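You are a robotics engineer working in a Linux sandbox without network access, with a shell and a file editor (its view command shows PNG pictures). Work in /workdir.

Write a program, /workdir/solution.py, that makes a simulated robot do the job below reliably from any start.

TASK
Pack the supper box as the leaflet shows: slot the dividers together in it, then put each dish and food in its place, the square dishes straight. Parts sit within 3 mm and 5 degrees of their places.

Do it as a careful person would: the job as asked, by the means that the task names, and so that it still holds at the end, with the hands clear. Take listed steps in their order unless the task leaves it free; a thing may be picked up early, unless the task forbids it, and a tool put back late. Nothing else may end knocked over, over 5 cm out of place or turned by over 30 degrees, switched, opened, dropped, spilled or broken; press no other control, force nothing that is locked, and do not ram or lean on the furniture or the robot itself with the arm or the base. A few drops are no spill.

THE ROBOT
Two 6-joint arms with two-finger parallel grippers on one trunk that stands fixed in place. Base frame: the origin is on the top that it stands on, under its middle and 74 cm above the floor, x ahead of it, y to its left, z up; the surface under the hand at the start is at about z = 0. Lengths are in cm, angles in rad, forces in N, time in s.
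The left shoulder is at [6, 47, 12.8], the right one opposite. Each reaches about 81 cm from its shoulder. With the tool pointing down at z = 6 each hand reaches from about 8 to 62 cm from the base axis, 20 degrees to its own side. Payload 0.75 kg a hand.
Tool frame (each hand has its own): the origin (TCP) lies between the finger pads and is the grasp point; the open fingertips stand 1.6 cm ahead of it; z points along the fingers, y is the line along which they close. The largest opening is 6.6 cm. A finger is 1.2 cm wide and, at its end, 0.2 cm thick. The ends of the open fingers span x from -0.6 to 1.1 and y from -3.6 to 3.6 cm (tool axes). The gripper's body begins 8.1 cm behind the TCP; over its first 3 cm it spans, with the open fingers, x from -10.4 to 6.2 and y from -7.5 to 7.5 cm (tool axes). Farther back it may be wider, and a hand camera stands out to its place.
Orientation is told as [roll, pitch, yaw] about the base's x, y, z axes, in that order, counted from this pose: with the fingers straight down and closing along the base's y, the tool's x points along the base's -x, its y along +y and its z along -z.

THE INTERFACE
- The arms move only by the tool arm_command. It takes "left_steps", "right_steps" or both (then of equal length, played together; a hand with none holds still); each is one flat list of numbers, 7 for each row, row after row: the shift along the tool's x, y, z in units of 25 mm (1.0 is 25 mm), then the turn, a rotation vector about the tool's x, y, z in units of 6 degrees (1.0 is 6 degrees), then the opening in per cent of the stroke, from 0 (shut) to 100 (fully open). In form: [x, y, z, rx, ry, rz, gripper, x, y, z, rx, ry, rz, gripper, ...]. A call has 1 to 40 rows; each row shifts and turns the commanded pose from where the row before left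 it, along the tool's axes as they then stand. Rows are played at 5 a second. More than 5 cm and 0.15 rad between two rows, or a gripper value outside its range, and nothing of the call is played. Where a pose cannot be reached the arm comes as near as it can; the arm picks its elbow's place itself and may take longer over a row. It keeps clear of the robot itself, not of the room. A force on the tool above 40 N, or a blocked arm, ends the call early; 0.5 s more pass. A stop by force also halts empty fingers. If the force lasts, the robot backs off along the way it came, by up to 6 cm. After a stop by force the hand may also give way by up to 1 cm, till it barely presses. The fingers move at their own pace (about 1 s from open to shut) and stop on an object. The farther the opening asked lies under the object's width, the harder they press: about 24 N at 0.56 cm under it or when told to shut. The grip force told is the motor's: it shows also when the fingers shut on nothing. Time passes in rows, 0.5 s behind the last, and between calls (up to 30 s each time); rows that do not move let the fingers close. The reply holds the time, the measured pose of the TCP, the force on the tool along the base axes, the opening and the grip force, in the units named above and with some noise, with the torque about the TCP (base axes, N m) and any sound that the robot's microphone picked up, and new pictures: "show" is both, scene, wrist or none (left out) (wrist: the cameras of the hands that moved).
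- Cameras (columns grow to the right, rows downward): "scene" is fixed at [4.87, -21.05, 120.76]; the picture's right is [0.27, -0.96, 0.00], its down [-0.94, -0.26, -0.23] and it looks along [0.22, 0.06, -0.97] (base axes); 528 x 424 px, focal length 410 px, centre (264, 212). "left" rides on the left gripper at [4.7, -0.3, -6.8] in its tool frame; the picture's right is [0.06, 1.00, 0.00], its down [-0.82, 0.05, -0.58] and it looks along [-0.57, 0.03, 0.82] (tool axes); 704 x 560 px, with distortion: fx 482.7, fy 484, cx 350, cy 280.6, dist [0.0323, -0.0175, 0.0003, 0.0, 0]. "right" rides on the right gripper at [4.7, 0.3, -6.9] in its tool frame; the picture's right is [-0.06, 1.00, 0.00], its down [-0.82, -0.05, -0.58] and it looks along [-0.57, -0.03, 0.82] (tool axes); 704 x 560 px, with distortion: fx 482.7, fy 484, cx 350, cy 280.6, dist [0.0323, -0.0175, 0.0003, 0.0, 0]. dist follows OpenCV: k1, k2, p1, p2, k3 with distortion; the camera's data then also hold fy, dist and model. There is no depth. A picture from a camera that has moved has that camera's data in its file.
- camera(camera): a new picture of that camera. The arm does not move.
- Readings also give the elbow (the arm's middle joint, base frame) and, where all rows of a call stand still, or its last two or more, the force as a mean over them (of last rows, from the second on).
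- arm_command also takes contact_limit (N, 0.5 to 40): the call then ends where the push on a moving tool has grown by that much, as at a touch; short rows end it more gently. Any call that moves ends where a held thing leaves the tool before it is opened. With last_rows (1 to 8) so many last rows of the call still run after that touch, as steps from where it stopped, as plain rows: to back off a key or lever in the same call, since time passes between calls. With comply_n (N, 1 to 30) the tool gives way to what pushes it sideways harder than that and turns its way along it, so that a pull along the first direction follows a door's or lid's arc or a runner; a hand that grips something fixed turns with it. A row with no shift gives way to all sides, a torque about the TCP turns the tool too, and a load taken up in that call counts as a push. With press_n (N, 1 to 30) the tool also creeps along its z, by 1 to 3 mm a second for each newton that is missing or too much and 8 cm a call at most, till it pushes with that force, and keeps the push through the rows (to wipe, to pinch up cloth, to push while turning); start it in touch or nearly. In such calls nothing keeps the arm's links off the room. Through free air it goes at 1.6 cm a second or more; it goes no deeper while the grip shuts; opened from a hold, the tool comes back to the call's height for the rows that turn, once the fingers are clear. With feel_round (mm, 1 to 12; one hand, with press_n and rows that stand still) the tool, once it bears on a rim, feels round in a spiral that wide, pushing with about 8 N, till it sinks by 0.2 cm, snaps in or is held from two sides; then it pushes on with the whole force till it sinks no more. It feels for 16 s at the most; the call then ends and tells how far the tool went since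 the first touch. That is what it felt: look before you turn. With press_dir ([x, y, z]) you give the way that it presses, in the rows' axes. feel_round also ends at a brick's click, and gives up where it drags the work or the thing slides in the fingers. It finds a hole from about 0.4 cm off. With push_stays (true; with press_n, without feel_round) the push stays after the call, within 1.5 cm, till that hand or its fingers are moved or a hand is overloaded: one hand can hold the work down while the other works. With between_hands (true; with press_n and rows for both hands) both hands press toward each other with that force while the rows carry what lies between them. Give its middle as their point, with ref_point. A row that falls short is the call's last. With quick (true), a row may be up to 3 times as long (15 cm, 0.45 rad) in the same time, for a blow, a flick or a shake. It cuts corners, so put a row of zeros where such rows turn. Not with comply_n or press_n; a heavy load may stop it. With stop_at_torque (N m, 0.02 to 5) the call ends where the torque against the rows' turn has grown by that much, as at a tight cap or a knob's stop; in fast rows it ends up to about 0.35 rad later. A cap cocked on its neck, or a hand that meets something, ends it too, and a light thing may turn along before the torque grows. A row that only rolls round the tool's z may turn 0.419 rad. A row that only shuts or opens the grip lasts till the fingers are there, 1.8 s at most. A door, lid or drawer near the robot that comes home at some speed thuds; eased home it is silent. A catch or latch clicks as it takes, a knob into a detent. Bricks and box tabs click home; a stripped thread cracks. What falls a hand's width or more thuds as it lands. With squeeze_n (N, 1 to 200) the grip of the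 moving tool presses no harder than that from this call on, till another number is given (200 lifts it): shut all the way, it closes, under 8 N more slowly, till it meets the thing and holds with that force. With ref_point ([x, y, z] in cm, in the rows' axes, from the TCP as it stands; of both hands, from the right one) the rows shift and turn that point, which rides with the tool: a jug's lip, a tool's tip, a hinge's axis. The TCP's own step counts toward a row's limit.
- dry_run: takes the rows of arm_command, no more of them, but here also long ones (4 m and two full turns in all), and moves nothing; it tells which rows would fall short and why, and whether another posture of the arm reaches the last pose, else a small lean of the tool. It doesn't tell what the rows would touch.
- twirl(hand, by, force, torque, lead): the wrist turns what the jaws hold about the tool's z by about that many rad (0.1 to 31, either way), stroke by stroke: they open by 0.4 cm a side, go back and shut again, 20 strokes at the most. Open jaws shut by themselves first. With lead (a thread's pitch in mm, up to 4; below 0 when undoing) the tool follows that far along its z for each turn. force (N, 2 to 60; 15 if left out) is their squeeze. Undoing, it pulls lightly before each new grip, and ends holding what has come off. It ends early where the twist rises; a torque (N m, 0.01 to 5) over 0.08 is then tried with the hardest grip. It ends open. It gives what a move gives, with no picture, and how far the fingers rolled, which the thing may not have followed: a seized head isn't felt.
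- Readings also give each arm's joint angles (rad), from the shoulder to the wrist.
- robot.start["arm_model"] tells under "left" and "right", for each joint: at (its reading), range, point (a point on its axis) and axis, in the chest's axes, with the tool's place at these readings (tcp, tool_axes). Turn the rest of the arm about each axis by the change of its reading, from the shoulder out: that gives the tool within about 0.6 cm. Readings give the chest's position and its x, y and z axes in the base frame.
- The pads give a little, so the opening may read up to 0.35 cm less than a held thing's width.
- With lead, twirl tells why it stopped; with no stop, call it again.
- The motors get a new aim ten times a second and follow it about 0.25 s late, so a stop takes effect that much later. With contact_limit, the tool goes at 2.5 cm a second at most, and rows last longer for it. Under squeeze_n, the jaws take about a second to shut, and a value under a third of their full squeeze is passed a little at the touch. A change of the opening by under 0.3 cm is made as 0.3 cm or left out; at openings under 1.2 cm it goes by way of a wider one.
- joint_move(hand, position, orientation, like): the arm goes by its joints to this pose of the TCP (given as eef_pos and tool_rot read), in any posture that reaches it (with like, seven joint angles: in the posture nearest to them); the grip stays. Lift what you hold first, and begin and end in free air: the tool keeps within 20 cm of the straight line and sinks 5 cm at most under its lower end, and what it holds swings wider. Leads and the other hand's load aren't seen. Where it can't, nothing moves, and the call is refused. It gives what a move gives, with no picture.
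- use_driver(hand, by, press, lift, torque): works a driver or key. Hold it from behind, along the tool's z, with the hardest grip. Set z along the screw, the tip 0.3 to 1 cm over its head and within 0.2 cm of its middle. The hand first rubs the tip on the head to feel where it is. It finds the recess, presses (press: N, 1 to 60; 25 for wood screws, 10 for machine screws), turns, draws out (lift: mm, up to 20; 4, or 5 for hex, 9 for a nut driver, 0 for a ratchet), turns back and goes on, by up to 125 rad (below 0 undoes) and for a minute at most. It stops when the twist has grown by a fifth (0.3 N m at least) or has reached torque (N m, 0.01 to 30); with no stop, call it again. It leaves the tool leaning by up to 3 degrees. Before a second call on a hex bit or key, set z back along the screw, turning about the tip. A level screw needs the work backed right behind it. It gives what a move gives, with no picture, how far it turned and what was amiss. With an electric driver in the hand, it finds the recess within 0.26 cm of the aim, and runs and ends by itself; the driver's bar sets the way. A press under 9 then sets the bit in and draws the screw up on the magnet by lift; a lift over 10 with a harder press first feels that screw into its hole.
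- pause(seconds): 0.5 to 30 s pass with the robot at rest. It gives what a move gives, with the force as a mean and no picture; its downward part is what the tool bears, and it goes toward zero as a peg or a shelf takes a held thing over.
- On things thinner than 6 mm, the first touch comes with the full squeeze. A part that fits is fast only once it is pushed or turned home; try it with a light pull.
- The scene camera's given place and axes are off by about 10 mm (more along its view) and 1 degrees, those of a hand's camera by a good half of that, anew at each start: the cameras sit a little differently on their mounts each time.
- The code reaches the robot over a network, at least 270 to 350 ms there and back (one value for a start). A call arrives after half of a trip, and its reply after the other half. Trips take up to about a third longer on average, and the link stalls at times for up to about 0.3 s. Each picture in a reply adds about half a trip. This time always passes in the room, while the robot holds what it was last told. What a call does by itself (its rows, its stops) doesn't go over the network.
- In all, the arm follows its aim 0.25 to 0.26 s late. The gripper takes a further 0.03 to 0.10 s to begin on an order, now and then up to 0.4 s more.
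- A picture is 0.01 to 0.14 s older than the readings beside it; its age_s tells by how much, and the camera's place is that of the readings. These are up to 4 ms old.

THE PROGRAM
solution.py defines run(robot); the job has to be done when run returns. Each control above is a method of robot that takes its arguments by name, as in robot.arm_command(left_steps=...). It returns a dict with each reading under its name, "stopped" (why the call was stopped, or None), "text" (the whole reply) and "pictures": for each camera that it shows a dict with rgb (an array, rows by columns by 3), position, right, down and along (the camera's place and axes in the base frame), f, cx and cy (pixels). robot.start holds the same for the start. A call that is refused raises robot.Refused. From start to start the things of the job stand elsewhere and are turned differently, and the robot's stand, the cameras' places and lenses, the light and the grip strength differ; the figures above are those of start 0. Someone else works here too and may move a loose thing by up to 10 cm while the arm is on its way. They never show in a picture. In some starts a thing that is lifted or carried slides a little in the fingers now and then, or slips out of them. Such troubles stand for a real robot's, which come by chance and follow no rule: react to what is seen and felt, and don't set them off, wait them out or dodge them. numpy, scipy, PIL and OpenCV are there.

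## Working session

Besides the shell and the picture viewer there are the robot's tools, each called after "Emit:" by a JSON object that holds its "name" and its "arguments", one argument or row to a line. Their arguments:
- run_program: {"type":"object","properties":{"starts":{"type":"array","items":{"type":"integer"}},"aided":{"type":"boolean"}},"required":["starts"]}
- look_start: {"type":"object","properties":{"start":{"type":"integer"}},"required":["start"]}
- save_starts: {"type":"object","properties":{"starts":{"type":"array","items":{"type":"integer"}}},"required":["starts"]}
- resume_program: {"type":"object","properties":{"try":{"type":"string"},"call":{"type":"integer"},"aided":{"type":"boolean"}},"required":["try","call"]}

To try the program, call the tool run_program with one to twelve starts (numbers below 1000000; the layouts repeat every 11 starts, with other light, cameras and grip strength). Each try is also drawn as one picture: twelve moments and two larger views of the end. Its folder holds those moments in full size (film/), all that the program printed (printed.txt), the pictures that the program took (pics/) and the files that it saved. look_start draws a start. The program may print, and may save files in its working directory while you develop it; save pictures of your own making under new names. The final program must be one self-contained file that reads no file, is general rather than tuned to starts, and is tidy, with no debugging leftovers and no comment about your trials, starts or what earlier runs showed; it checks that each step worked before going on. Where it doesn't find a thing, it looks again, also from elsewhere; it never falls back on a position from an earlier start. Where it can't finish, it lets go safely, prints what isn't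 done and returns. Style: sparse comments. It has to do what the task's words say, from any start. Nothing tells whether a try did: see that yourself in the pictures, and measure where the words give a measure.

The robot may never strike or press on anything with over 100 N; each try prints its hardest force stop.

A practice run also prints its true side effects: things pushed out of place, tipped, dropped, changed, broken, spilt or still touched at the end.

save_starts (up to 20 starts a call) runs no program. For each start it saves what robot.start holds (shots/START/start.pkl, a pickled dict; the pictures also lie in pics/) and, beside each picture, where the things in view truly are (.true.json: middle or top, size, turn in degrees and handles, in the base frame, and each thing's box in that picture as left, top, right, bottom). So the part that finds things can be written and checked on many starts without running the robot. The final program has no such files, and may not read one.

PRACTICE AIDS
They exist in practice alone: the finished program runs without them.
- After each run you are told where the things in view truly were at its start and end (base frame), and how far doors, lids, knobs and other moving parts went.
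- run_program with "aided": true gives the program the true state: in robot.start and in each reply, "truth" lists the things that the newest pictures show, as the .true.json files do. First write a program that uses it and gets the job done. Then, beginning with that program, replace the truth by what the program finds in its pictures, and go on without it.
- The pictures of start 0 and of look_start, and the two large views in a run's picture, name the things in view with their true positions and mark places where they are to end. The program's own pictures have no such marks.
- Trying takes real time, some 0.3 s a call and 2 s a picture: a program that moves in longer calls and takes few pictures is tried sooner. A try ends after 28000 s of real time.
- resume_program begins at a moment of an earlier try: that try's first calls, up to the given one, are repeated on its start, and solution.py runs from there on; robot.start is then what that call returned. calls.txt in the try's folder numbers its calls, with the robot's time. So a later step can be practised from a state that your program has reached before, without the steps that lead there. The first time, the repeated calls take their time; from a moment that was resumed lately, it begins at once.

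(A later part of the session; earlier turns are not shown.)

```bash
cd /workdir; cat src/10_geometry.py src/20_arm.py
```

```text
"""Packs the supper box: dividers, then dishes, then foods, as the leaflet shows.

Each arm first calibrates its joints and its camera on the rim of the box. Things are then
found by colour, located by fitting their outlines, and checked after they are put down.
Lengths are in cm, angles in rad, poses are 4 x 4 matrices; the table top is z = 0.
"""
import functools
import itertools
from dataclasses import dataclass, field

import cv2
import numpy as np
from scipy.spatial.transform import Rotation

DEG = np.pi / 180
X, Y, Z = range(3)


class Trouble(Exception):
    """A step did not work out."""


# ---------------------------------------------------------------- geometry

def first(pair):
    return pair[0]


def shift(x=0.0, y=0.0, z=0.0):
    pose = np.eye(4)
    pose[:3, 3] = x, y, z
    return pose


def turn(axis, angle):
    """Rotation about a coordinate axis, for one angle or an array of them."""
    i, j = (axis + 1) % 3, (axis + 2) % 3
    pose = np.zeros(np.shape(angle) + (4, 4))
    pose[..., axis, axis] = pose[..., 3, 3] = 1
    pose[..., i, i] = pose[..., j, j] = np.cos(angle)
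    pose[..., j, i] = np.sin(angle)
    pose[..., i, j] = -pose[..., j, i]
    return pose


def motion(step):
    """The pose of a shift and a rotation vector."""
    pose = shift(*step[:3])
    pose[:3, :3] = cv2.Rodrigues(np.array(step[3:], float))[0]
    return pose


def jumbled(poses, spread, random):
    """The poses, each shifted and turned at random along its own axes."""
    steps = random.normal(size=(len(poses), 6)) * spread
    poses = poses @ turn(Z, steps[:, 5]) @ turn(Y, steps[:, 4]) @ turn(X, steps[:, 3])
    poses[:, :3, 3] = moved(poses, steps[:, None, :3])[:, 0]
    return poses


def inverse(pose):
    return np.linalg.inv(pose)


def offset(start, end):
    """The shift and rotation vector that lead from start to end, in the axes of start."""
    step = inverse(start) @ end
    return np.r_[step[:3, 3], Rotation.from_matrix(step[:3, :3]).as_rotvec()]


def moved(pose, points):
    return points @ np.swapaxes(pose[..., :3, :3], -1, -2) + pose[..., None, :3, 3]


def flat(x, y, yaw, z=0.0):
    return shift(x, y, z) @ turn(Z, yaw)


def heading(pose):
    return np.arctan2(pose[1, 0], pose[0, 0])


def level(pose):
    return flat(*pose[:2, 3], heading(pose))


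def righted(pose):
    return flat(*pose[:2, 3], heading(pose), pose[2, 3])


def lean(pose):
    return np.arccos(np.clip(pose[2, 2], -1, 1))


def length(vectors):
    return np.linalg.norm(vectors, axis=-1)


def unit(vectors):
    return vectors / np.maximum(length(vectors), 1e-9)[..., None]


def grid(*axes):
    return np.array(list(itertools.product(*axes)), float)


def corners(size):
    return grid(*[(-s / 2, s / 2) for s in size])


def carried(pose, blocks):
    return [(pose @ at, half) for at, half in blocks]


def block(x, y, z, *half):
    """A box from its middle and three half sizes, or an upright cylinder from a radius and a half height."""
    return shift(x, y, z), np.array(half, float)


def distance_to(blocks, centres, radii=0.0):
    """The least distance of each set of balls from the blocks."""
    least = np.full(centres.shape[:-2], np.inf)
    for pose, half in blocks:
        local = np.abs(moved(inverse(pose), centres))
        beyond = (local if len(half) == 3 else np.stack([length(local[..., :2]), local[..., 2]], -1)) - half
        least = np.minimum(least, (length(np.maximum(beyond, 0)) + np.minimum(beyond.max(-1), 0) - radii).min(-1))
    return least


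def blocked(blocks, eyes, points):
    """For each eye and point, whether a block lies between them."""
    hit = np.zeros(np.broadcast_shapes(eyes.shape, points.shape)[:-1], bool)
    for pose, half in blocks:
        half = half if len(half) == 3 else half[[0, 0, 1]] * [0.9, 0.9, 1]
        start, end = moved(inverse(pose), eyes), moved(inverse(pose), points)
        times = (np.array([-half, half]).reshape(2, *[1] * hit.ndim, 3) - start) / (end - start + 1e-9)
        hit |= np.maximum(times.min(0).max(-1), 0) < np.minimum(times.max(0).min(-1), 0.99)
    return hit


def robust_fit(misses, start, spread, tolerance, rounds=5):
    """Gauss-Newton with Cauchy weights and a prior of the given widths about zero."""
    values = np.array(start, float)
    for _ in range(rounds):
        errors = misses(values)
        slopes = np.array([misses(values + step) - errors for step in np.diag(spread) * 1e-4]) * 1e4
        weighted = slopes / (tolerance ** 2 + errors ** 2)
        values -= spread * np.linalg.solve(weighted @ slopes.T + np.eye(len(values)),
                                           weighted @ errors + values / spread)
    return values


# ---------------------------------------------------------------- arm

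# The tool frame used here has its origin between the fingertips.
TIP = shift(0.36, 0, 1.55)
UPPER_ARM, FOREARM, WRIST = (5.96, 0, 30.0), 30.0, 19.97
JOINT_LOW = np.array([-2.9, -1.3, 0.6, -1.6, 0.25, -2.95])
JOINT_HIGH = np.array([2.9, 1.16, 2.75, 1.6, 2.1, 2.95])
SWING = np.array([0.5, 1.8, -2.0, 0.9, 0.9, 0.7]) * DEG
WIDEST_BAND = np.array([0.07, 1.5, 0.45, 0.1, 0.1, 0.05]) * DEG
STIFFNESS = np.array([200, 230, 230, 90, 115, 40]) * 100  # N cm per rad
ROW_UNITS = np.array([2.5] * 3 + [6 * DEG] * 3)
FULL_OPENING = 6.6
PARKED = np.array([0.0, -0.55, 2.0, 0.0, 1.45, 0.0])

# One finger as cross-sections: z, least and most x, inner and outer y from the pad.
FINGER = np.array([[0.0, -0.51, 0.5, 0.0, 0.17], [-5.2, -2.37, 1.52, 0.51, 2.47],
                   [-6.0, -2.7, 2.2, 0.58, 2.6], [-7.2, -3.15, 2.55, 0.65, 2.7]])
# Rail, camera, motor and bracket of the gripper as balls: x, y, z, radius.
GRIPPER = np.array([(-0.4, y, -11.8, 2.6) for y in np.linspace(-5.8, 5.8, 5)]
                   + [(-0.4, y, -8.8, 2.2) for y in (-4.4, -2, 2, 4.4)]
                   + [(4.8, 0, -9.4, 1.4), (2.6, 0, -10.2, 1.2), (-8.2, 0, -14.6, 3.2), (-4.5, 0, -15.5, 2.2),
                      (-0.4, 0, -15.5, 3.4), (-0.4, 0, -19, 3.6), (-0.4, 0, -22, 4.2)])
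# The robot keeps its hand, taken as wide open, out of these zones under the shoulder.
KEEP_OUT = [block(0, 0, -12.8, 11.3, 9.3), block(0, 0, -12.8, 6.2, 15)]


def links(joints):
    """Upper arm, forearm and TCP as seen from the shoulder."""
    q = np.moveaxis(joints, -1, 0)
    upper = turn(Z, q[0]) @ turn(Y, q[1])
    fore = upper @ shift(*UPPER_ARM) @ turn(Y, q[2])
    tcp = fore @ shift(z=FOREARM) @ turn(Z, q[3]) @ turn(Y, q[4]) @ turn(Z, q[5]) @ shift(z=WRIST)
    return upper, fore, tcp


def joints_for(tcp):
    wrist = tcp[..., :3, 3] - WRIST * tcp[..., :3, 2]
    upper, crook = np.hypot(UPPER_ARM[0], UPPER_ARM[2]), np.arctan2(UPPER_ARM[0], UPPER_ARM[2])
    bend = np.arccos(np.clip((length(wrist) ** 2 - upper ** 2 - FOREARM ** 2) / (2 * upper * FOREARM), -1, 1))
    waist = np.arctan2(wrist[..., 1], wrist[..., 0])
    shoulder = (np.arctan2(length(wrist[..., :2]), wrist[..., 2]) - crook
                - np.arctan2(FOREARM * np.sin(bend), upper + FOREARM * np.cos(bend)))
    rest = turn(Y, -shoulder - bend - crook) @ turn(Z, -waist) @ tcp
    return np.stack([waist, shoulder, bend + crook, np.arctan2(rest[..., 1, 2], rest[..., 0, 2]),
                     np.arccos(np.clip(rest[..., 2, 2], -1, 1)), np.arctan2(rest[..., 2, 1], -rest[..., 2, 0])], -1)


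def outreach(joints):
    """How far the wrist is from the waist's axis."""
    shoulder, elbow = joints[..., 1], joints[..., 2]
    return UPPER_ARM[0] * np.cos(shoulder) + UPPER_ARM[2] * np.sin(shoulder) + FOREARM * np.sin(shoulder + elbow)


def within_limits(joints):
    return ((joints > JOINT_LOW) & (joints < JOINT_HIGH)).all(-1) & (outreach(joints) > 8)


def paced(start, end, pace):
    """Joint positions on the way to end, one for each row of at most pace cm."""
    steps = np.diff(links(np.linspace(start, end, 21))[2], axis=0) * 20
    rows = max(length(steps[:, :3, 3]).max() / pace, length(steps[:, :3, :3].reshape(20, 9)).max() / 0.195)
    return list(np.linspace(start, end, int(rows) + 2)[1:])


def bearing(joints):
    """How far the aim must lead the joints for each newton with which the hand is to push down."""
    return (links(joints)[2] - links(joints + 1e-5 * np.eye(6))[2])[:, 2, 3] / 1e-5 / STIFFNESS


def pointing(yaw, tilt=0.0):
    """Fingers down, then tipped about their closing axis toward the heading yaw."""
    return turn(Z, yaw) @ turn(Y, np.pi - tilt)


def finger_points(opening, sides, depths, across=2):
    x0, x1, y0, y1 = (np.interp(depths, -FINGER[:, 0], column) for column in FINGER.T[1:])
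    return np.vstack([np.c_[x, side * (opening / 2 + y), -np.asarray(depths)]
                      for side in sides for x in np.linspace(x0, x1, across) for y in (y0, y1)])


def hand_balls(opening, fine=False):
    depths = np.r_[np.linspace(0, 4, 11), 5.2, 7.2] if fine else np.linspace(0, 7.2, 7)
    points = finger_points(opening, (1, -1), depths, 2 + fine)
    return np.vstack([points, GRIPPER[:, :3]]), np.r_[np.zeros(len(points)), GRIPPER[:, 3]]


def reserve(joints):
    points, radii = hand_balls(FULL_OPENING)
    return distance_to(KEEP_OUT, moved(links(joints)[2] @ TIP, points), radii)


class Arm:
    """One arm with its camera. Its joints have friction, so each is led beyond its goal."""

    def __init__(self, robot, name):
        self.robot, self.name = robot, name
        self.shoulder = shift(6, 47 if name == 'left' else -47, 12.8)
        self.read(robot.start)
        picture = robot.start['pictures'][name]
        camera = shift(*picture['position'])
        camera[:3, :3] = Rotation.from_matrix(np.c_[picture['right'], picture['down'], picture['along']]).as_matrix()
        self.given_mount = inverse(self.tcp @ TIP) @ camera
        self.lens = np.array([[picture['f'], 0, picture['cx']], [0, picture['fy'], picture['cy']], [0, 0, 1]])
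        self.size = picture['rgb'].shape[1::-1]
        self.undistortion = cv2.initUndistortRectifyMap(self.lens, np.array(picture['dist'], float), None,
                                                        self.lens, self.size, cv2.CV_32FC1)
        self.set_errors(np.zeros(18))
        self.aim, self.sag, self.band, self.way = self.tcp, np.zeros(6), np.zeros(6), np.zeros(6)
        self.jaws = self.opening
        self.held, self.hold, self.width = None, None, None
        self.gain = np.full(3, 1 / 150)

    def set_errors(self, errors):
        """Joint zeros, the stand and the camera mount, six numbers each."""
        self.errors = errors
        self.base = self.shoulder @ motion(errors[6:12])
        self.mount = motion(errors[12:]) @ self.given_mount

    def read(self, reply):
        self.reply = reply
        self.tcp = shift(*reply[self.name + '_eef_pos']) @ np.diag([-1.0, 1, -1, 1])
        self.tcp[:3, :3] = Rotation.from_euler('xyz', reply[self.name + '_tool_rot']).as_matrix() @ self.tcp[:3, :3]
        self.joints = joints_for(inverse(self.shoulder) @ self.tcp)
        self.opening = reply[self.name + '_opening']

    def tool(self, joints=None):
        """Where the fingertips truly are at these readings."""
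        return self.base @ links((self.joints if joints is None else joints) + self.errors[:6])[2] @ TIP

    def load(self):
        return self.tool() @ self.hold

    def solve(self, tool):
        return joints_for(inverse(self.base) @ tool @ inverse(TIP)) - self.errors[:6]

    def balls(self, joints=None):
        """Centres and radii of balls that cover the load, the hand, the forearm and the upper arm."""
        upper, fore, tcp = (self.base @ link
                            for link in links((self.joints if joints is None else joints) + self.errors[:6]))
        along, (hand, radii) = np.linspace(0.15, 1, 6)[:, None], hand_balls(self.opening)
        load = moved(self.hold, self.held.kind.hull) if self.held else np.zeros((0, 3))
        centres = np.concatenate([moved(tcp @ TIP, np.vstack([load, hand])),
                                  moved(fore, along * [0, 0, FOREARM]), moved(upper, along * UPPER_ARM)], -2)
        return centres, np.r_[np.zeros(len(load)), radii, np.full(12, 4.5)]

    def play(self, aims, **options):
        """Sends joint aims as rows."""
        for k in range(0, len(aims), 40):
            aim, steps = self.aim, []
            for joints in aims[k:k + 40]:
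                row = np.round(offset(aim, self.shoulder @ links(joints)[2]) / ROW_UNITS, 4)
                aim = aim @ motion(row * ROW_UNITS)
                steps += [*row.tolist(), round(float(np.clip(self.jaws / FULL_OPENING, 0, 1)) * 100, 1)]
            try:
                self.read(self.robot.arm_command(**{self.name + '_steps': steps}, **options))
            except self.robot.Refused as refusal:
                raise Trouble(f'a move of the {self.name} arm was refused ({refusal})') from refusal
            self.aim = aim
            if self.reply['stopped'] or 'out of reach' in self.reply['text']:
                self.aim, self.way = self.tcp, np.zeros(6)
                raise Trouble(f'the {self.name} arm was stopped ({self.reply["stopped"] or "out of reach"})')

    def aimed(self):
        return joints_for(inverse(self.shoulder) @ self.aim)

    def follow(self, path, pace=3.5, learn=0.0):
        """Goes through the joint positions of path at pace cm a row."""
        aims, here = [self.aimed()], self.joints
        for goal in path:
            way = np.where(np.abs(goal - here) > 0.03 * DEG, np.sign(goal - here), self.way)
            lead = self.sag + way * self.band
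            if (way != self.way).any():
                aims += paced(aims[-1], here + lead, 3.5)
            aims += paced(aims[-1], goal + lead, pace)
            here, self.way = goal, way
        self.play(aims[1:])
        self.sag = np.clip(self.sag + learn * (here - self.joints), -3 * DEG, 3 * DEG)

    def swing(self):
        """Moves the joints slowly to and fro, which shows the middle and the width of their dead bands here."""
        middle, leads = self.joints + self.sag, []
        for way in (1, -1):
            self.play(np.linspace(self.aimed(), middle + way * SWING, 8)[1:])
            leads.append(self.aimed() - self.joints)
        self.sag, self.way = np.mean(leads, 0), -np.sign(SWING)
        self.band = np.minimum(np.abs(leads[0] - leads[1]) / 2, WIDEST_BAND)
        note('swing', self.name, self.sag / DEG, self.band / DEG)

    def line(self, start, end):
        step = offset(start, end)
        parts = int(max(length(step[:3]) / 1.5, length(step[3:]) / 0.1)) + 1
        return self.solve(np.array([start @ motion(step * k / parts) for k in range(1, parts + 1)]))

    def slide(self, *tools, pace=1.2, learn=0.7):
        """Goes through the tool poses on straight lines."""
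        path = np.vstack([self.line(*pair) for pair in zip((self.tool(),) + tools, tools)])
        if np.abs(np.diff(np.vstack([self.joints, path]), axis=0)).max() > 0.6:
            raise Trouble(f'the {self.name} arm has no straight way')
        self.follow(path, pace, learn)

    def nudge(self, tool, tries=1):
        """Shifts the aim by what the hand lacks to tool, which leaves the friction in the joints as it is."""
        for _ in range(tries):
            step = (self.shoulder @ links(self.solve(tool))[2] - self.tcp)[:3, 3]
            if length(step) < 0.15:
                break
            rows = int(length(step) / 0.5) + 1
            aims = np.array([shift(*step * k / rows) @ self.aim for k in range(1, rows + 1)])
            self.play(joints_for(inverse(self.shoulder) @ aims))

    def trim(self, pose, hold, points, slack):
        """Brings the points of a thing at hold in the hand within slack of their places at pose, in free air.

        The wrist moves in uneven steps, so this takes some tries. The shoulder, which sticks most, is left out."""
        def misses(joints):
            return ((moved(inverse(pose) @ self.tool(joints) @ hold, points) - points) / slack).reshape(*joints.shape[:-1], -1)

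        ease = np.array([1, 0, 0.3, 1, 1, 1]) * 0.5 * DEG
        for k in range(30):
            errors = misses(self.joints)
            note('trim', k, errors.reshape(-1, 3) * slack)
            if np.abs(errors).max() < 1 + k / 40:
                return True
            slopes = (misses(self.joints + 0.01 * np.diag(ease)) - errors) * 100
            step = -0.6 * ease * np.linalg.solve(slopes @ slopes.T + np.eye(6), slopes @ errors)
            self.play([self.aimed() + step] * 2)
        return False

    def settle(self, pose, hold, points, slack, way=(0, 0, -1)):
        """Comes along a way until the points of a thing at hold in the hand are within slack of their places at pose."""
        tool = pose @ inverse(hold)
        for k in range(6):
            self.slide(shift(*np.multiply(way, -0.6)) @ tool, tool, pace=0.4, learn=0.6)
            miss = moved(inverse(pose) @ self.tool() @ hold, points) - points
            note('settle', self.name, k, np.abs(miss).max(0))
            if (np.abs(miss) < np.multiply(slack, 1 + k / 6)).all():
                break

    def press(self, lowest, most):
        """Pushes straight down, with up to most newtons, till the fingertips are at lowest or sink no more."""
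        start, force = self.tool(), 6
        while force <= most and self.tool()[2, 3] > lowest and self.reply[self.name + '_ft_force'][2] < 29:
            height = self.tool()[2, 3]
            joints = self.solve(shift(z=height - 0.25 - start[2, 3]) @ start)
            self.play(np.linspace(self.aimed(), joints + self.sag + force * bearing(joints), 4)[1:])
            force += 4 * (height - self.tool()[2, 3] < 0.15)
            note('press', force, (self.tool() - start)[:3, 3], self.reply[self.name + '_ft_force'])

    def relax(self):
        """Aims at the middle of the dead bands, where the joints neither push nor creep."""
        self.play(paced(self.aimed(), self.joints + self.sag, 0.5))
        self.way = np.zeros(6)

    def set_jaws(self, opening, squeeze=200):
        self.jaws = opening
        self.play([self.aimed()] * 2, squeeze_n=squeeze)

    def picture(self):
        self.play([self.aimed()], show='wrist')
        return View(self, self.reply['pictures'][self.name]['rgb'])
```

```bash
cd /workdir; cat src/50_things.py src/90_run.py
```

```text
# ---------------------------------------------------------------- things

ANY = (-999, 999)
BLUE, GREEN, YELLOW = ((205, 270), (0.2, 2), ANY), ((52, 160), (0.2, 2), ANY), ((37, 60), (0.5, 2), (0.6, 9))
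WHITE, PINK, RED = (ANY, (-1, 0.24), (0.6, 9)), ((-40, 16), (0.09, 0.42), (0.7, 9)), ((-20, 4), (0.4, 2), ANY)
ORANGE, OCHRE = ((13, 24.5), (0.42, 2), (0.85, 9)), ((32.5, 41), (0.44, 0.75), (0.7, 9))
BROWN, CREAM, BLACK = ((12, 28), (0.25, 2), (0.25, 0.95)), ((34, 46), (0.2, 0.5), (0.85, 9)), (ANY, ANY, (-1, 0.48))
UMBER, PAPER = ((0, 50), ANY, (0, 0.75)), (ANY, (-1, 0.13), (0.7, 9))
GLOSS, DULL = (ANY, ANY, ANY, (-1, 0.25)), (ANY, ANY, (-1, 0.9), (-1, 0.19))


def lathe(*profile):
    """A round body from its radii at some heights."""
    angles = np.arange(40) * np.pi / 20
    return np.vstack([np.c_[r * np.cos(angles), r * np.sin(angles), np.full(40, z)] for r, z in profile])


def square(*profile):
    return np.vstack([grid((-r, r), (-r, r), [z]) for r, z in profile])


def pillow(size, radius=0.0):
    ball = unit(grid(*[(0, 0.41, 1)] * 3)[1:]) * radius + np.array(size) / 2 - radius
    return np.unique(np.vstack([ball * signs for signs in corners((2, 2, 2))]), axis=0) + [0, 0, size[2] / 2]


class Kind:
    """A shape of convex, coloured parts, with its origin in the middle of its bounds.

    It looks the same after a turn by period degrees, and may lie in one of the falls (attitude, odds)."""

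    def __init__(self, name, period, falls, parts, marks=(), walls=0, floors=(0, 1.2), screens=(), sheen=None):
        self.name, self.period, self.floors, self.sheen = name, period * DEG, floors, sheen
        self.rests = [(np.eye(4), 1), *falls]
        self.size = np.ptp(np.vstack([part for part, _ in parts]), axis=0)
        self.parts = [(part - [0, 0, self.size[2] / 2], colour) for part, colour in [*parts, *marks]]
        self.solids, self.screens, self.hollow = len(parts), list(screens), walls > 0
        self.points = np.vstack([part for part, _ in self.parts])
        self.radius = length(self.points).max()
        x, y, z = self.size / 2
        self.hull = grid(np.linspace(-x, x, int(x) + 2), (-y, y), (-z, z))
        self.blocks = [block(0, 0, 0, x, y, z) if period else block(0, 0, 0, x, z)]
        if walls:
            self.blocks = [(turn(Z, k * 2 * np.pi / walls) @ shift(x - 0.16), np.array([0.16, x * np.tan(np.pi / walls), z]))
                           for k in range(walls)]

    def foot(self, pose):
        return moved(pose, self.points)[:, 2].min()

    def resting(self, pose, floor):
        return shift(z=floor - self.foot(pose)) @ pose

    def outline(self, pose, count, blocks=(), marks=True):
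        """Points, tangents and part numbers of the edges that a camera sees of the shape at this pose."""
        parts = [part for part, _ in self.parts[:None if marks else self.solids]]
        spacing = 2 * np.pi * min(self.radius, 7) / length(pose[:3, 3]) / count
        pieces, fronts = [], []
        for k in np.argsort([length(moved(pose, part).mean(0)) for part in parts]):
            pixels = np.float32(project(np.eye(3), moved(pose, parts[k])) * 500)
            ring = parts[k][cv2.convexHull(pixels, returnPoints=False)[:, 0]]
            runs, rays = np.roll(ring, -1, 0) - ring, unit(moved(pose, ring))
            planes = np.cross(rays, np.roll(rays, -1, 0))
            ends = np.cumsum(length(planes))
            places = np.arange(spacing / 2, ends[-1], spacing)
            side = np.searchsorted(ends, places)
            points = ring[side] + runs[side] * (1 - (ends[side] - places) / length(planes)[side])[:, None]
            seen = ~blocked([*blocks, *carried(pose, self.screens)], np.zeros((1, 3)), moved(pose, points))
            for front in fronts:
                seen &= (unit(moved(pose, points)) @ front.T).min(1) < -0.005
            fronts.append(unit(planes))
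            pieces.append((points[seen], unit(runs[side])[seen], np.full(seen.sum(), k)))
        return map(np.concatenate, zip(*pieces))

    def tints(self, view, pixels, parts):
        """How well the pixels, a row for each point, have the colour of that point's part."""
        fit = np.zeros(pixels.shape[:2], np.float32)
        for k in np.unique(parts):
            fit[parts == k] = sample(tint(view, self.sheen or self.parts[k][1]), pixels[parts == k])
        return fit

    def match(self, view, pose, reach, blocks=()):
        points, tangents, parts = self.outline(pose, 40 + 12 * min(self.radius, 7), blocks)

        def strength(lines, colours):
            step, outward = colours[:, 4:] - colours[:, :-4], 2.5 * (lines[:, 2:3] - lines[:, :1])
            inside, outside = (self.tints(view, lines[:, 2:-2] + way * outward, parts) for way in (-1, 1))
            rise = np.sqrt(length(2 * step - step.mean(2, keepdims=True)) / 7)
            return rise * (1 + (inside - outside) * (0.8 if reach > 3 else 0.3))

        return view.match(pose, points, tangents, reach, strength)

    def sides(self, view, pose, steps, width, blocks, marks):
        """Colour fit just inside and just outside the outline for each shift, where it is seen, and the parts."""
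        back = inverse(view.camera)
        count = (20 + 3 * min(self.radius, 7)) * np.clip(0.3 / width, 0.5, 2)
        points, tangents, parts = self.outline(back @ pose, count, carried(back, blocks), marks)
        points, tangents = moved(back @ pose, points), tangents @ (back @ pose)[:3, :3].T
        pixels = project(view.lens, points[:, None] + steps @ back[:3, :3].T)
        outward = (unit(np.cross(tangents, points))[:, :2] * width * view.lens[0, 0] / points[:, 2:])[:, None]
        seen = ~marked(view.hidden, pixels) & (points[:, 2:] > 2)
        return self.tints(view, pixels - outward, parts), self.tints(view, pixels + outward, parts), seen, parts

    def contrast(self, views, pose, steps, width=0.3, blocks=(), fees=0.0):
        """How well the right colours end at the outline, at the best shift of the pose, and that pose."""
        total, count = 0, 0
        for view in views:
            inside, outside, seen, _ = self.sides(view, pose, steps, width, blocks, False)
            total, count = total + ((inside - outside) * seen).sum(0), count + np.maximum(seen.sum(0), 0.7 * len(seen))
        scores = total / np.maximum(count, 1) - fees
        return scores.max(), shift(*steps[scores.argmax()]) @ pose

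    def colouring(self, views, pose, blocks=()):
        """How well each colour shows, in the part where it shows best."""
        samples = [self.sides(view, pose, np.zeros((1, 3)), 0.13, blocks, True) for view in views]
        inside, _, seen, parts = map(np.concatenate, zip(*samples))
        inside, parts, best = inside[seen], parts[seen[:, 0]], {}
        for k in np.unique(parts):
            colour = self.parts[k][1]
            best[colour] = max(best.get(colour, 0), min(1, 2 * inside[parts == k].mean()))
        return np.mean([*best.values()] or [0])

    def fit(self, views, pose, spread, reaches, blocks=(), play=0.04, frame=np.eye(4)):
        """Returns the fitted pose and the share of the outline that lies on edges."""
        screens = {view: carried(inverse(view.camera), blocks) for view in views}
        return refine(pose, spread, reaches, [(view, view.camera) for view in views],
                      lambda view, at, reach: self.match(view, at, reach, screens[view]), play, frame)[:2]

    def has_room(self, pose, blocks):
        spine = moved(pose, np.linspace(-0.45, 0.45, 9)[:, None] * self.size * [1, 0, 0])
        return self.hollow or np.median(distance_to(blocks, spine[:, None])) > 0.2

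    def confirm(self, views, pose, blocks):
        """Fits the shape at rest close to a pose; returns a score up to 1 and the pose."""
        pose, share = self.fit(views, pose, [1, 1, 0.06, 0.01, 0.01, 0.3], (9, 5, 3, 3), blocks)
        if 0.3 < share < 0.8 and len(views) > 1:
            loose = [1, 1, 0.6] + [0.8 / self.radius] * 3
            leaning, better = self.fit(views, pose, loose, (9, 9, 5, 3, 3), blocks)
            pose, share = (leaning, better - 0.12) if better - 0.12 > share else (pose, share)
        contrast, _ = self.contrast(views, pose, np.zeros((1, 3)), blocks=blocks)
        _, odds = max(self.rests, key=lambda rest: np.abs(rest[0][2, :2]) @ np.abs(pose[2, :2]) + rest[0][2, 2] * pose[2, 2])
        odds *= self.has_room(pose, blocks) and self.foot(pose) > -0.7
        return odds * share * self.colouring(views, pose, blocks) * min(1, 0.4 + 1.5 * contrast), pose

    def align(self, views, near, attitude, floor, blocks):
        """The best contrast and pose at rest in an attitude, about a level pose."""
        stages = [(np.arange(0, max(self.period if abs(attitude[2, 2]) > 0.5 else 2 * np.pi, 0.02) - 0.01, 15 * DEG), 2, 2)]
        if self.radius > 6:
            stages = [(np.array([-3, 0, 3]) * DEG, 7, 5), (np.arange(-2, 3) * DEG, 2, 1)]
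        for yaws, along, across in stages:
            steps = grid(np.linspace(-along, along, 17), np.arange(-across, across + 0.1, 0.25), [0]) @ near[:3, :3].T
            poses = [self.resting(near @ turn(Z, yaw) @ attitude, floor) for yaw in yaws]
            contrast, pose = max((self.contrast(views, pose, steps, blocks=blocks) for pose in poses), key=first)
            near = flat(*pose[:2, 3], heading(pose))
        return contrast, pose

    def seek(self, views, near, blocks=(), floors=None):
        """The best score and pose of the shape at rest about a level pose."""
        best = 0, None
        for (attitude, odds), floor in itertools.product(self.rests, floors or self.floors):
            contrast, pose = self.align(views, near, attitude, floor, blocks) if best[0] < odds else (0, None)
            if contrast > 0.1:
                best = max(best, self.confirm(views, pose, blocks), key=first)
        return best

    def spot(self, views, blocks, count, within=True):
        """Scores and poses at the likeliest places in a part of the map, the best first."""
        height, found = self.size[2] * 0.6 + min(self.floors), []
        for colour, part in {colour: part for part, colour in self.parts[self.solids - 1::-1]}.items():
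            charts, seen = map(np.array, zip(*[view.from_above(tint(view, colour), height) for view in views]))
            weights = np.array([view.weight(MAP) for view in views]) * seen
            chart = (charts * weights).sum(0) / (weights.sum(0) + 0.1) * within
            chart[distance_to(blocks, MAP[..., None, :] + [0, 0, 1.7]) < 0] = 0
            extent = np.ptp(part, axis=0)[:2]
            size = np.maximum(0.8 * extent, extent - 1.2) + 0.4
            for near in rectangles(chart, size, 1.8, 1 if self.radius < 6 else 45, count):
                chosen = best_views(views, moved(near, corners(self.size * [0.7, 0.7, 0])) + [0, 0, height], blocks)
                for yaw in (0, np.pi)[:1 + (self.period > 4)] if chosen else ():
                    found.append(self.seek(chosen, near @ turn(Z, yaw), blocks))
        return sorted([pair for pair in found if pair[0]], key=first, reverse=True)


def best_views(views, points, blocks, count=3):
    worth = [view.weight(points).mean() * (view.sees(points) & ~blocked(blocks, view.camera[None, :3, 3], points)).mean() ** 3
             for view in views]
    return [views[k] for k in np.argsort(worth)[::-1][:count] if worth[k] > 0.15 * max(worth)]


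def dish(name, colour, rim):
    return Kind(name, 90, [(ON_SIDE, 0.6), (UPSIDE_DOWN, 0.65)], [(square((2.45, 0), (2.84, 1.78)), colour)],
                [(square((2.81, 1.79)), rim), (square((2.58, 1.8)), colour)], walls=4)


ON_SIDE, ON_END, UPSIDE_DOWN = turn(X, np.pi / 2), turn(Y, np.pi / 2), turn(X, np.pi)
WHITE_DISH, GREEN_DISH = dish('white dish', WHITE, BLUE), dish('green dish', GREEN, UMBER)
BOWL = Kind('blue bowl', 0, [(ON_SIDE, 0.7), (UPSIDE_DOWN, 0.8)],
            [(lathe((1.98, 0), (2.41, 0.44), (2.79, 2.45), (2.74, 2.5)), BLUE)], walls=8)
RADISH = Kind('radish', 0, [(ON_SIDE, 0.95)], [(lathe((1.52, 0), (1.75, 0.26), (1.75, 2.84), (1.52, 3.1)), OCHRE)])
SALMON = Kind('salmon', 180, [(ON_SIDE, 0.85), (ON_END, 0.85)], [(pillow((4.02, 2.63, 2.3), 0.45), ORANGE)])
OMELETTE = Kind('omelette', 180, [(ON_SIDE, 0.85), (ON_END, 0.85)], [(pillow((3.8, 2.8, 2.42), 0.53), YELLOW)])
RICE = Kind('rice cake', 0, [(ON_SIDE, 0.8), (UPSIDE_DOWN, 0.7)],
            [(lathe((2.53, 0), (2.69, 0.34), (2.69, 2.63), (2.54, 2.89)), WHITE),
             (lathe((0.28, 2.85), (0.66, 3.03), (0.81, 3.31), (0.66, 3.59), (0.28, 3.78)), RED)])
POT = Kind('soy pot', 0, [(ON_SIDE, 0.95)],
           [(lathe((1.51, 0), (1.87, 0.38), (1.87, 3.18), (1.7, 3.68)), BROWN),
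            (lathe((1.78, 3.68), (1.78, 4.1)), CREAM), (lathe((0.27, 4.1), (0.5, 4.92)), BROWN)])
SWEET = Kind('bean sweet', 0, [(UPSIDE_DOWN, 0.8)],
             [(lathe((1.8, 0), (2.39, 0.45), (2.43, 1.1), (2.27, 1.9), (1.66, 2.6), (0.8, 2.98), (0.1, 3.1)), PINK)])


class Divider(Kind):
    """A glossy black strip with notches. It is sought in pictures in which all else that is black is masked."""

    def __init__(self, name, span, notches):
        super().__init__(name, 180, [], [(pillow((span, 0.6, 3.6)), BLACK)], sheen=GLOSS)
        self.notches, self.random = notches, np.random.default_rng(0)

    def has_room(self, pose, blocks):
        """It may sink between the slats of the rack."""
        return super().has_room(shift(z=0.9) @ pose, blocks)

    def match_upright(self, view, pose, reach, blocks):
        """Matches the edges that the gloss does not blur: the far one on top, and those of the near face."""
        eye, (x, y, z) = inverse(pose)[:3, 3], self.size / 2
        side, slant = 1 if eye[1] > 0 else -1, np.arctan2(abs(eye[1]), eye[2])
        edges = [((0.3 - x, -y, z), (x - 0.3, -y, z), -LESS_RED)]
        if slant < 4 * DEG:
            edges.append(((x - 0.3, y, z), (0.3 - x, y, z), -LESS_RED))
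        if slant > 15 * DEG:
            edges.append(((x - 0.8, y, -z), (0.8 - x, y, -z), REDDER))
            edges += [((way * x, y, way * z), (way * x, y, -way * z), REDDER) for way in (1, -1) if way * eye[0] < x + 0.5] * 3
        segments = [(*(np.array([start, end]) * [1, side, 1])[::-side], weights) for start, end, weights in edges]
        return view.match_segments(pose, segments, 0.3, reach, carried(inverse(view.camera @ pose), blocks))

    def fit_upright(self, views, start, roll, blocks):
        """The pose over the box, the share of the outline on edges, and how many times an end shows clearly."""
        pose, share, matches = refine(start, [0.6, 0.4, 0.4, roll, 0.06, 0.03], (25, 12, 6, 3, 3),
                                      [(view, view.camera) for view in views],
                                      functools.partial(self.match_upright, blocks=blocks), 0.02, level(start))
        ends = [match.points[np.abs(match.misses(inverse(view.camera) @ pose)) < 2, 0] for view, match in zip(views, matches)]
        return pose, share, sum((way * along > self.size[0] / 2 - 0.01).sum() > 11 for along in ends for way in (1, -1))

    def notched(self, views, pose):
        """How much the notches stand out from their surround, with a bonus for standing the right way up."""
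        points = moved(pose, self.notches[:, None] + grid(np.linspace(-1.2, 1.2, 13), [0], [0]))
        lines = np.float32([sample(view.rgb[..., 0], view.pixels(points)) for view in views])
        lines = np.array([lines, -lines])
        return np.maximum(lines[..., 4:-4].max(-1) - lines[..., [0, 1, -2, -1]].max(-1), 0).mean() + 1.5 * pose[2, 2]

    def spot(self, views, blocks, count, within=True):
        """Scores and poses, in any attitude, at which it covers the most black, the best first."""
        charts = [(tint(view, DULL) + tint(view, GLOSS) - 1) * (view.hidden == 0) for view in views]
        eyes = np.array([view.camera[:3, 3] for view in views])
        face = grid(np.linspace(-0.48, 0.48, 15), [0], (-0.42, 0, 0.42)) * self.size

        def black(points):
            return np.array([sample(chart, view.pixels(points)) for view, chart in zip(views, charts)])

        def worth(poses):
            areas, points = np.abs(unit(moved(inverse(poses), eyes))) @ [0, 1, 0.17], moved(poses, face)
            return (black(points).mean(-1) * areas.T).sum(0) + np.minimum(points[..., 2].min(1), 0)

        layers = [MAP + [0, 0, z] for z in (0.4, 1.6, 3, 4.6)]
        odds = np.array([np.maximum(black(layer).sum(0), 0.01) ** 4 * within for layer in layers]).ravel()
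        points, found = np.reshape(layers, (-1, 3)), []
        odds[distance_to(blocks, points[:, None]) < 0] = 0
        for _ in range(count):
            seeds = np.array([shift(*point) for point in self.random.choice(points, 200, p=odds / odds.sum())])
            poses = jumbled(np.repeat(seeds, 30, 0), [0, 0, 0, 3, 0.1, 3], self.random)
            for k in range(30):
                poses = poses[np.argsort(-worth(poses))[:max(250 - 20 * k, 30)]]
                spread = np.array([2.5, 0.8, 0.8, 0.5, 0.08, 0.08]) * 0.9 ** k
                poses = np.vstack([poses, jumbled(np.repeat(poses, 8, 0), spread, self.random)])
            odds[distance_to(carried(poses[0], self.blocks), points[:, None]) < 3] *= 1e-9
            chosen = best_views(views, moved(poses[0], face), blocks, 4)
            if len(chosen) > 1:
                pose, _ = self.fit(chosen, poses[0], [1, 0.5, 0.5, 0.25, 0.04, 0.04], (12, 9, 5, 3), blocks, frame=poses[0])
                score, pose = self.confirm(chosen, pose, blocks)
                found.append((score, max(pose, pose @ UPSIDE_DOWN, key=functools.partial(self.notched, chosen))))
        return sorted(found, key=first, reverse=True)


LONG_DIVIDER = Divider('long divider', 26.8, grid((-4.6, 4.6), [0], (0.5, 0.9, 1.3)))
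SHORT_DIVIDER = Divider('short divider', 17.8, grid([0], [0], (-0.5, -0.9, -1.3)))
RACK_SLOTS = ((LONG_DIVIDER, 4.45), (SHORT_DIVIDER, 0), (SHORT_DIVIDER, -4.45))
RACK = block(0, 0, -1.6, 7.5, 6.1, 0.8)
FULL_RACK = Kind('rack', 360, [], [(pillow(kind.size) + [0, y, 0], BLACK) for kind, y in RACK_SLOTS],
                 floors=(0.6,), screens=[RACK])
BOARD = Kind('board', 180, [], [(pillow((25, 17, 1.2), 0.2), CREAM)], floors=(0,))
LEAFLET = Kind('leaflet', 360, [], [(np.array([[x, y, z] for x in (-21, 21) for y, z in ((-9.6, 0), (4.3, 26.2))]), PAPER)])
LEAFLET_STAND = [(shift(y=-2.65) @ turn(X, 62 * DEG) @ shift(z=-2), np.array([21.2, 15, 2.1])), block(0, 4, -3, 21.2, 6, 10)]


def spot_leaflet(views):
    """The pose of the leaflet, which faces the robot from the far side, and the share of its outline seen."""
    pose = shift(65, -5, 13.3)
    for reach in ((15, 36), (7.5, 7.5)):
        steps = grid(*[np.arange(-far, far + 1, 1.5) for far in reach], [0])
        _, pose = max((LEAFLET.contrast(views, flat(*pose[:2, 3], yaw * DEG, 13.3), steps, 1.2)
                       for yaw in range(-115, -64, 5)), key=first)
    views = sorted(views, key=lambda view: -LEAFLET.contrast([view], pose, np.zeros((1, 3)), 1.2)[0])[:5]
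    return LEAFLET.fit(views, pose, [2, 2, 0, 0, 0, 0.1], (25, 12, 6, 3), play=0.1)

    def pack_all(self):
        """Packs everything, then goes over it again until nothing needs a touch."""
        for thing in self.things:
            self.pack(thing)
        for _ in range(3):
            for thing in self.things:
                thing.tries += 1
            if not any([self.pack(thing) for thing in self.things if not thing.divider]):
                break

    def let_go(self, arm):
        """Sets down what an arm still holds and folds it away."""
        self.rise(arm)
        if arm.held:
            spot = None if self.stuck(arm) else self.relay(arm)
            if spot:
                self.put(arm, *spot)
            else:
                arm.press(0, 8)
                arm.relax()
                self.release(arm, 1)
                self.rise(arm)
        self.park(arm)


def run(robot):
    packer = Packer(robot)
    try:
        packer.take_stock()
        packer.pack_all()
        print('The supper box is packed.')
    except Trouble as trouble:
        print(f'Giving up: {trouble}. Not in place:', ', '.join(thing.kind.name for thing in packer.things if not thing.done))
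    for arm in packer.arms:
        try:
            packer.let_go(arm)
        except Trouble as trouble:
            print(f'The {arm.name} arm is not folded away: {trouble}.')
```

```bash
cd /workdir; cat src/60_motion.py; cat dev/off.py; cat dev/v.sh
```

```text
# ---------------------------------------------------------------- moving and looking

TRAVEL_HEIGHT = 7.0
POLE = [block(0, 0, 60, 2.5, 60), block(0, 0, 2, 5, 2.5)]
BEHIND_POLE = [block(-10, 0, 60, 10, 4, 60)]
STANDS = [part for y in (47, -47) for part in (block(6, y, 8, 5.5, 8), block(6, y, 1, 9.7, 1.5))]
BACK_OF_TABLE = [block(66, 0, 14, 17, 90, 14)]
PANTRY_CORNERS = [block(74, 52, 5, 10, 20, 5), block(74, -62, 10, 10, 21, 10.5)]
TABLE = grid(np.arange(2, 72, 4), np.arange(-70, 54, 4), [1.5])


class Cell:
    """The two arms and what stands in their way."""

    def __init__(self, robot):
        self.arms = [Arm(robot, 'left'), Arm(robot, 'right')]
        self.random = np.random.default_rng(0)
        self.furniture = BACK_OF_TABLE
        self.box = None

    def other(self, arm):
        return self.arms[arm is self.arms[0]]

    def nearer(self, point):
        return sorted(self.arms, key=lambda arm: length(arm.shoulder[:3, 3] - point))

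    def surroundings(self):
        return self.furniture + POLE + STANDS

    def leeway(self, centres, radii):
        return np.minimum(distance_to(self.furniture + POLE + BEHIND_POLE, centres, radii),
                          distance_to(STANDS, centres[..., :-6, :], radii[:-6]))

    def room(self, arm, joints, floor=TRAVEL_HEIGHT, mate=None):
        """How far the arm is, at these joints, from the floor level, the furniture and the other arm."""
        centres, radii = arm.balls(joints)
        room = np.minimum(self.leeway(centres, radii), reserve(joints)) - 1.4
        others, sizes = self.other(arm).balls(mate)
        squares = ((centres ** 2).sum(-1)[..., None] + (others ** 2).sum(-1)[..., None, :]
                   - 2 * centres @ np.swapaxes(others, -1, -2))
        room = np.minimum(room, (np.sqrt(np.abs(squares)) - radii[:, None] - sizes).min((-1, -2)) - 2)
        return np.minimum(room, (centres[..., 2] - radii).min(-1) - floor)

    def route(self, arm, goal):
        """Joint positions that lead to goal through free air, or None."""
        def folded(joints, share):
            return joints + share * (PARKED - joints) * [0, 1, 1, 1, 1, 0]

        start = arm.joints
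        rooms = self.room(arm, np.array([start, goal])) - 0.2
        middle = (start + goal) / 2
        ways = [[]] + [[folded(middle, share)] for share in (0.15, 0.3, 0.6)]
        ways += [[folded(start, share), folded(goal, share)] for share in (0.2, 0.5, 1)]
        for near in ([middle], [folded(start, 0.3), folded(goal, 0.3)]):
            ways += list(near + self.random.normal(0, 0.45, (60, len(near), 6)) * [1, 0.6, 0.6, 1, 1, 2])
        for way in ways:
            stops = [start, *way, goal]
            joints = np.vstack([np.linspace(a, b, int(np.abs(b - a).max() / 0.06) + 4)[1:]
                                for a, b in zip(stops, stops[1:])])
            needed = np.minimum(np.clip(rooms.min(), -1.3, 0), rooms[0] + 8 * np.abs(joints - start).max(1))
            if all(map(within_limits, way)) and outreach(joints).min() > 6 and (self.room(arm, joints) > needed).all():
                return stops[1:]
        return None

    def travel(self, arm, goal):
        way = self.route(arm, goal)
        if way is None and self.park(self.other(arm)):
            way = self.route(arm, goal)
        if way is None:
            raise Trouble(f'the {arm.name} arm has no free way')
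        arm.follow(way, 2.5 if arm.held else 4.0)
        arm.swing()

    def park(self, arm):
        """Folds an empty arm away; tells whether it moved."""
        way = None if arm.held or np.abs(arm.joints - PARKED).max() < 0.1 else self.route(arm, PARKED)
        if way:
            arm.follow(way, 4.0)
        return bool(way)

    def viewpoints(self, arm, points, distance, elevation, blocks=(), count=1500, targets=None):
        """Random joint positions that aim the camera at the targets, with the points that each sees."""
        targets = points.mean(0)[None] if targets is None else targets
        azimuth, roll = self.random.uniform(-np.pi, np.pi, (2, count))
        cameras = turn(Z, azimuth) @ turn(Y, np.pi / 2 + self.random.uniform(*elevation, count) * DEG) @ turn(Z, roll)
        cameras[:, :3, 3] = (self.random.choice(targets, count)
                             - self.random.uniform(*distance, (count, 1)) * cameras[:, :3, 2])
        cameras = cameras @ turn(X, -self.random.uniform(0.02, 0.25, count))
        joints = arm.solve(cameras @ inverse(arm.mount))
        good = within_limits(joints) & (distance_to(STANDS, moved(cameras @ inverse(arm.mount), GRIPPER[:, :3])) > 9)
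        joints, cameras = joints[good], cameras[good]
        seen = ~marked(finger_mask(arm, FULL_OPENING, 20), project(arm.lens, moved(inverse(cameras), points)))
        eyes = cameras[:, None, :3, 3]
        seen &= ~blocked([*blocks, *POLE], eyes, points[None])
        centres, radii = self.other(arm).balls()
        for centre, radius in zip(centres[radii > 0], radii[radii > 0]):
            part = np.clip(((centre - eyes) * (points - eyes)).sum(2) / ((points - eyes) ** 2).sum(2), 0, 1)
            seen &= length(eyes + part[..., None] * (points - eyes) - centre) > radius + 0.5
        return joints, cameras, seen

    def snap(self, arm):
        view = arm.picture()
        self.other(arm).read(arm.reply)
        view.mate = self.other(arm).joints
        view.hide(self.other(arm))
        return view

    def visit(self, arm, joints, costs):
        """Takes a picture from the cheapest of the joint positions that can be reached."""
        order = np.argsort(costs)[:300]
        order = order[np.isfinite(costs[order])]
        for k in order[self.room(arm, joints[order]) > 0.5][:4] if len(order) else ():
            way = self.route(arm, joints[k])
            if way:
                arm.jaws = FULL_OPENING
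                try:
                    arm.follow(way, 4.0)
                    return self.snap(arm)
                except Trouble as trouble:
                    print(f'Looking round: {trouble}.')
        return None

    def look(self, arm, points, distance, elevation, blocks=(), unlike=None):
        """Takes a picture of the points, from another side than the view unlike; None if it cannot."""
        joints, cameras, seen = self.viewpoints(arm, points, distance, elevation, [*blocks, *self.furniture])
        rays = cameras[:, :3, 3] - points.mean(0)
        costs = 10 * (1 - seen.mean(1)) + 0.25 * length(joints - arm.joints) + 0.06 * length(rays)
        if unlike:
            costs += 4 * np.maximum(unit(rays) @ unit(unlike.camera[:3, 3] - points.mean(0)), 0.3)
        return self.visit(arm, joints, np.where(seen.mean(1) > 0.4, costs, np.inf))

    def survey(self, count, views=()):
        """Adds pictures from high up, count for each arm, of the parts of the table seen least."""
        views = list(views)
        for arm in self.arms:
            self.park(self.other(arm))
            side = TABLE[TABLE[:, 1] * np.sign(arm.shoulder[1, 3]) > -12]
            for _ in range(count):
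                joints, cameras, seen = self.viewpoints(arm, side, (38, 56), (50, 90), count=3000, targets=side)
                lack = np.maximum(1 - sum(view.weight(side) * view.sees(side) for view in views), 0.05)
                gain = np.minimum(view_weight(cameras[:, None, :3, 3] - side) * seen, lack).sum(1)
                views += filter(None, [self.visit(arm, joints, 2 * length(joints - arm.joints) - gain)])
        return views

    def calibration_poses(self, arm, count):
        """Views of the box that differ as much as can be, in a short order."""
        joints, _, seen = self.viewpoints(arm, moved(self.box, BOX_RIM), (24, 48), (38, 90), self.furniture, 5000)
        joints = joints[np.argsort(-seen.mean(1))[:max((seen.mean(1) > 0.7).sum(), 60)][:400]]
        joints = joints[self.room(arm, joints) > 3]
        if len(joints) < count:
            raise Trouble(f'the {arm.name} arm cannot look at the box')
        scaled = joints * [3, 1.5, 1.5, 1, 1, 0.6]
        chosen = [0]
        while len(chosen) < count:
            chosen.append(length(scaled[:, None] - scaled[chosen]).min(1).argmax())
        poses, rest = [arm.joints], list(joints[chosen])
        while rest:
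            poses.append(rest.pop(length(np.array(rest) - poses[-1]).argmin()))
        return poses[1:]

    def calibrate(self):
        """Calibrates both arms on the box and returns the pictures taken."""
        for arm in self.arms:
            arm.set_errors(np.zeros(18))
        views, sightings = self.survey(3), []
        fingers = {arm: measure_fingers([view for view in views if view.arm is arm]) for arm in self.arms}
        self.box = spot_box(views)
        if self.box is None:
            raise Trouble('the box was not found')
        for arm in self.arms[::-1]:
            self.park(self.other(arm))
            own = []
            for joints in self.calibration_poses(arm, 10):
                for view in filter(None, [self.visit(arm, joints[None], np.zeros(1))]):
                    views.append(view)
                    own += filter(None, [sight_box(view, self.box)])
                    self.box = adjust([arm], self.box, own, fingers) if own else self.box
            if len(own) < 6:
                raise Trouble(f'the {arm.name} camera saw too little of the box')
            sightings += own
            fingers[arm] = measure_fingers([view for view in views if view.arm is arm])
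            balance([view for view in views if view.arm is arm])
        self.box = adjust(self.arms, self.box, sightings, fingers)
        misfits = [np.median(np.abs(matches.misses(inverse(view.camera) @ self.box))) for view, matches in sightings]
        note('calibrated', self.box, len(sightings), max(misfits))
        if sorted(misfits)[-2] > 2:
            raise Trouble('the pictures of the box do not agree')
        for view in views:
            view.hide(self.other(view.arm))
        return views
"""offline: rebuild a Packer at a checkpoint of a run"""
import sys,os,pickle,glob,time
os.environ['OMP_NUM_THREADS']='1'
sys.path.insert(0,'/workdir/dev')
import harness,sol,show
from sol import *
from rec import load,unpack
from mont import mont
class Run:
    def __init__(s,name):
        s.dir=glob.glob('/workdir/runs/%s*'%name)[0]; s.L=load(s.dir+'/rec.pkl')
        n=int(open(s.dir+'/log.txt').readline().split()[0]); s.base=n if 'calibrated' not in open(s.dir+'/log.txt').read() else 0
        s.cks=sorted(int(os.path.basename(f)[:-4]) for f in glob.glob(s.dir+'/ck/*.pkl'))
    def reply(s,n): return unpack(s.L[n-s.base][2])
    def packer(s,n):
        class R: start=pickle.load(open(s.dir+'/start.pkl','rb'))
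        p=Packer(R); harness.restore(p,pickle.load(open(s.dir+'/ck/%d.pkl'%max([k for k in s.cks if k<=n] or s.cks[:1]),'rb')))
        for a in p.arms: a.read(s.L[n-s.base][2])
        return p
    def view(s,p,n):
        r=s.reply(n); name=list(r['pictures'])[0]; arm=p.arms[name=='right']
        for a in p.arms: a.read(r)
        v=View(arm,r['pictures'][name]['rgb']); v.mate=p.other(arm).joints; v.hide(p.other(arm)); v.n=n; v.truth=r.get('truth'); return v
    def shots(s,n,count): return [k for k in range(s.base+1,n+1) if s.L[k-s.base][2]['pictures']][-count:]
def stock_views(R):
    n=int([l for l in open(R.dir+'/log.txt') if ' calibrated ' in l][-1].split()[0]); p=R.packer(R.cks[0])
    V=[R.view(p,k) for k in R.shots(n,99)]
    T={}
    for r in R.L[:n+1]:
        for t in r[2].get('truth') or []: T[t['name']]=t
    return p,V,T
class _A: size=(704,560)
class V(View):
    camera=None
    def __init__(s,d): s.rgb,h,s.camera,s.lens,g=d; s.hidden=h.copy(); s.arm=_A(); s.arm.gain=g
KIND={k.name:k for k in harness.NAMES}
np.set_printoptions(precision=2,suppress=True,linewidth=200)
awk -v a=$2 -v b=$3 '$1>=a && $1<=b' /workdir/runs/$1*/log.txt | grep -vE " (${4:-swing|trim|settle|step}) " | awk '{$2="";$3="";print}' | cut -c1-${5:-160}; echo
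```

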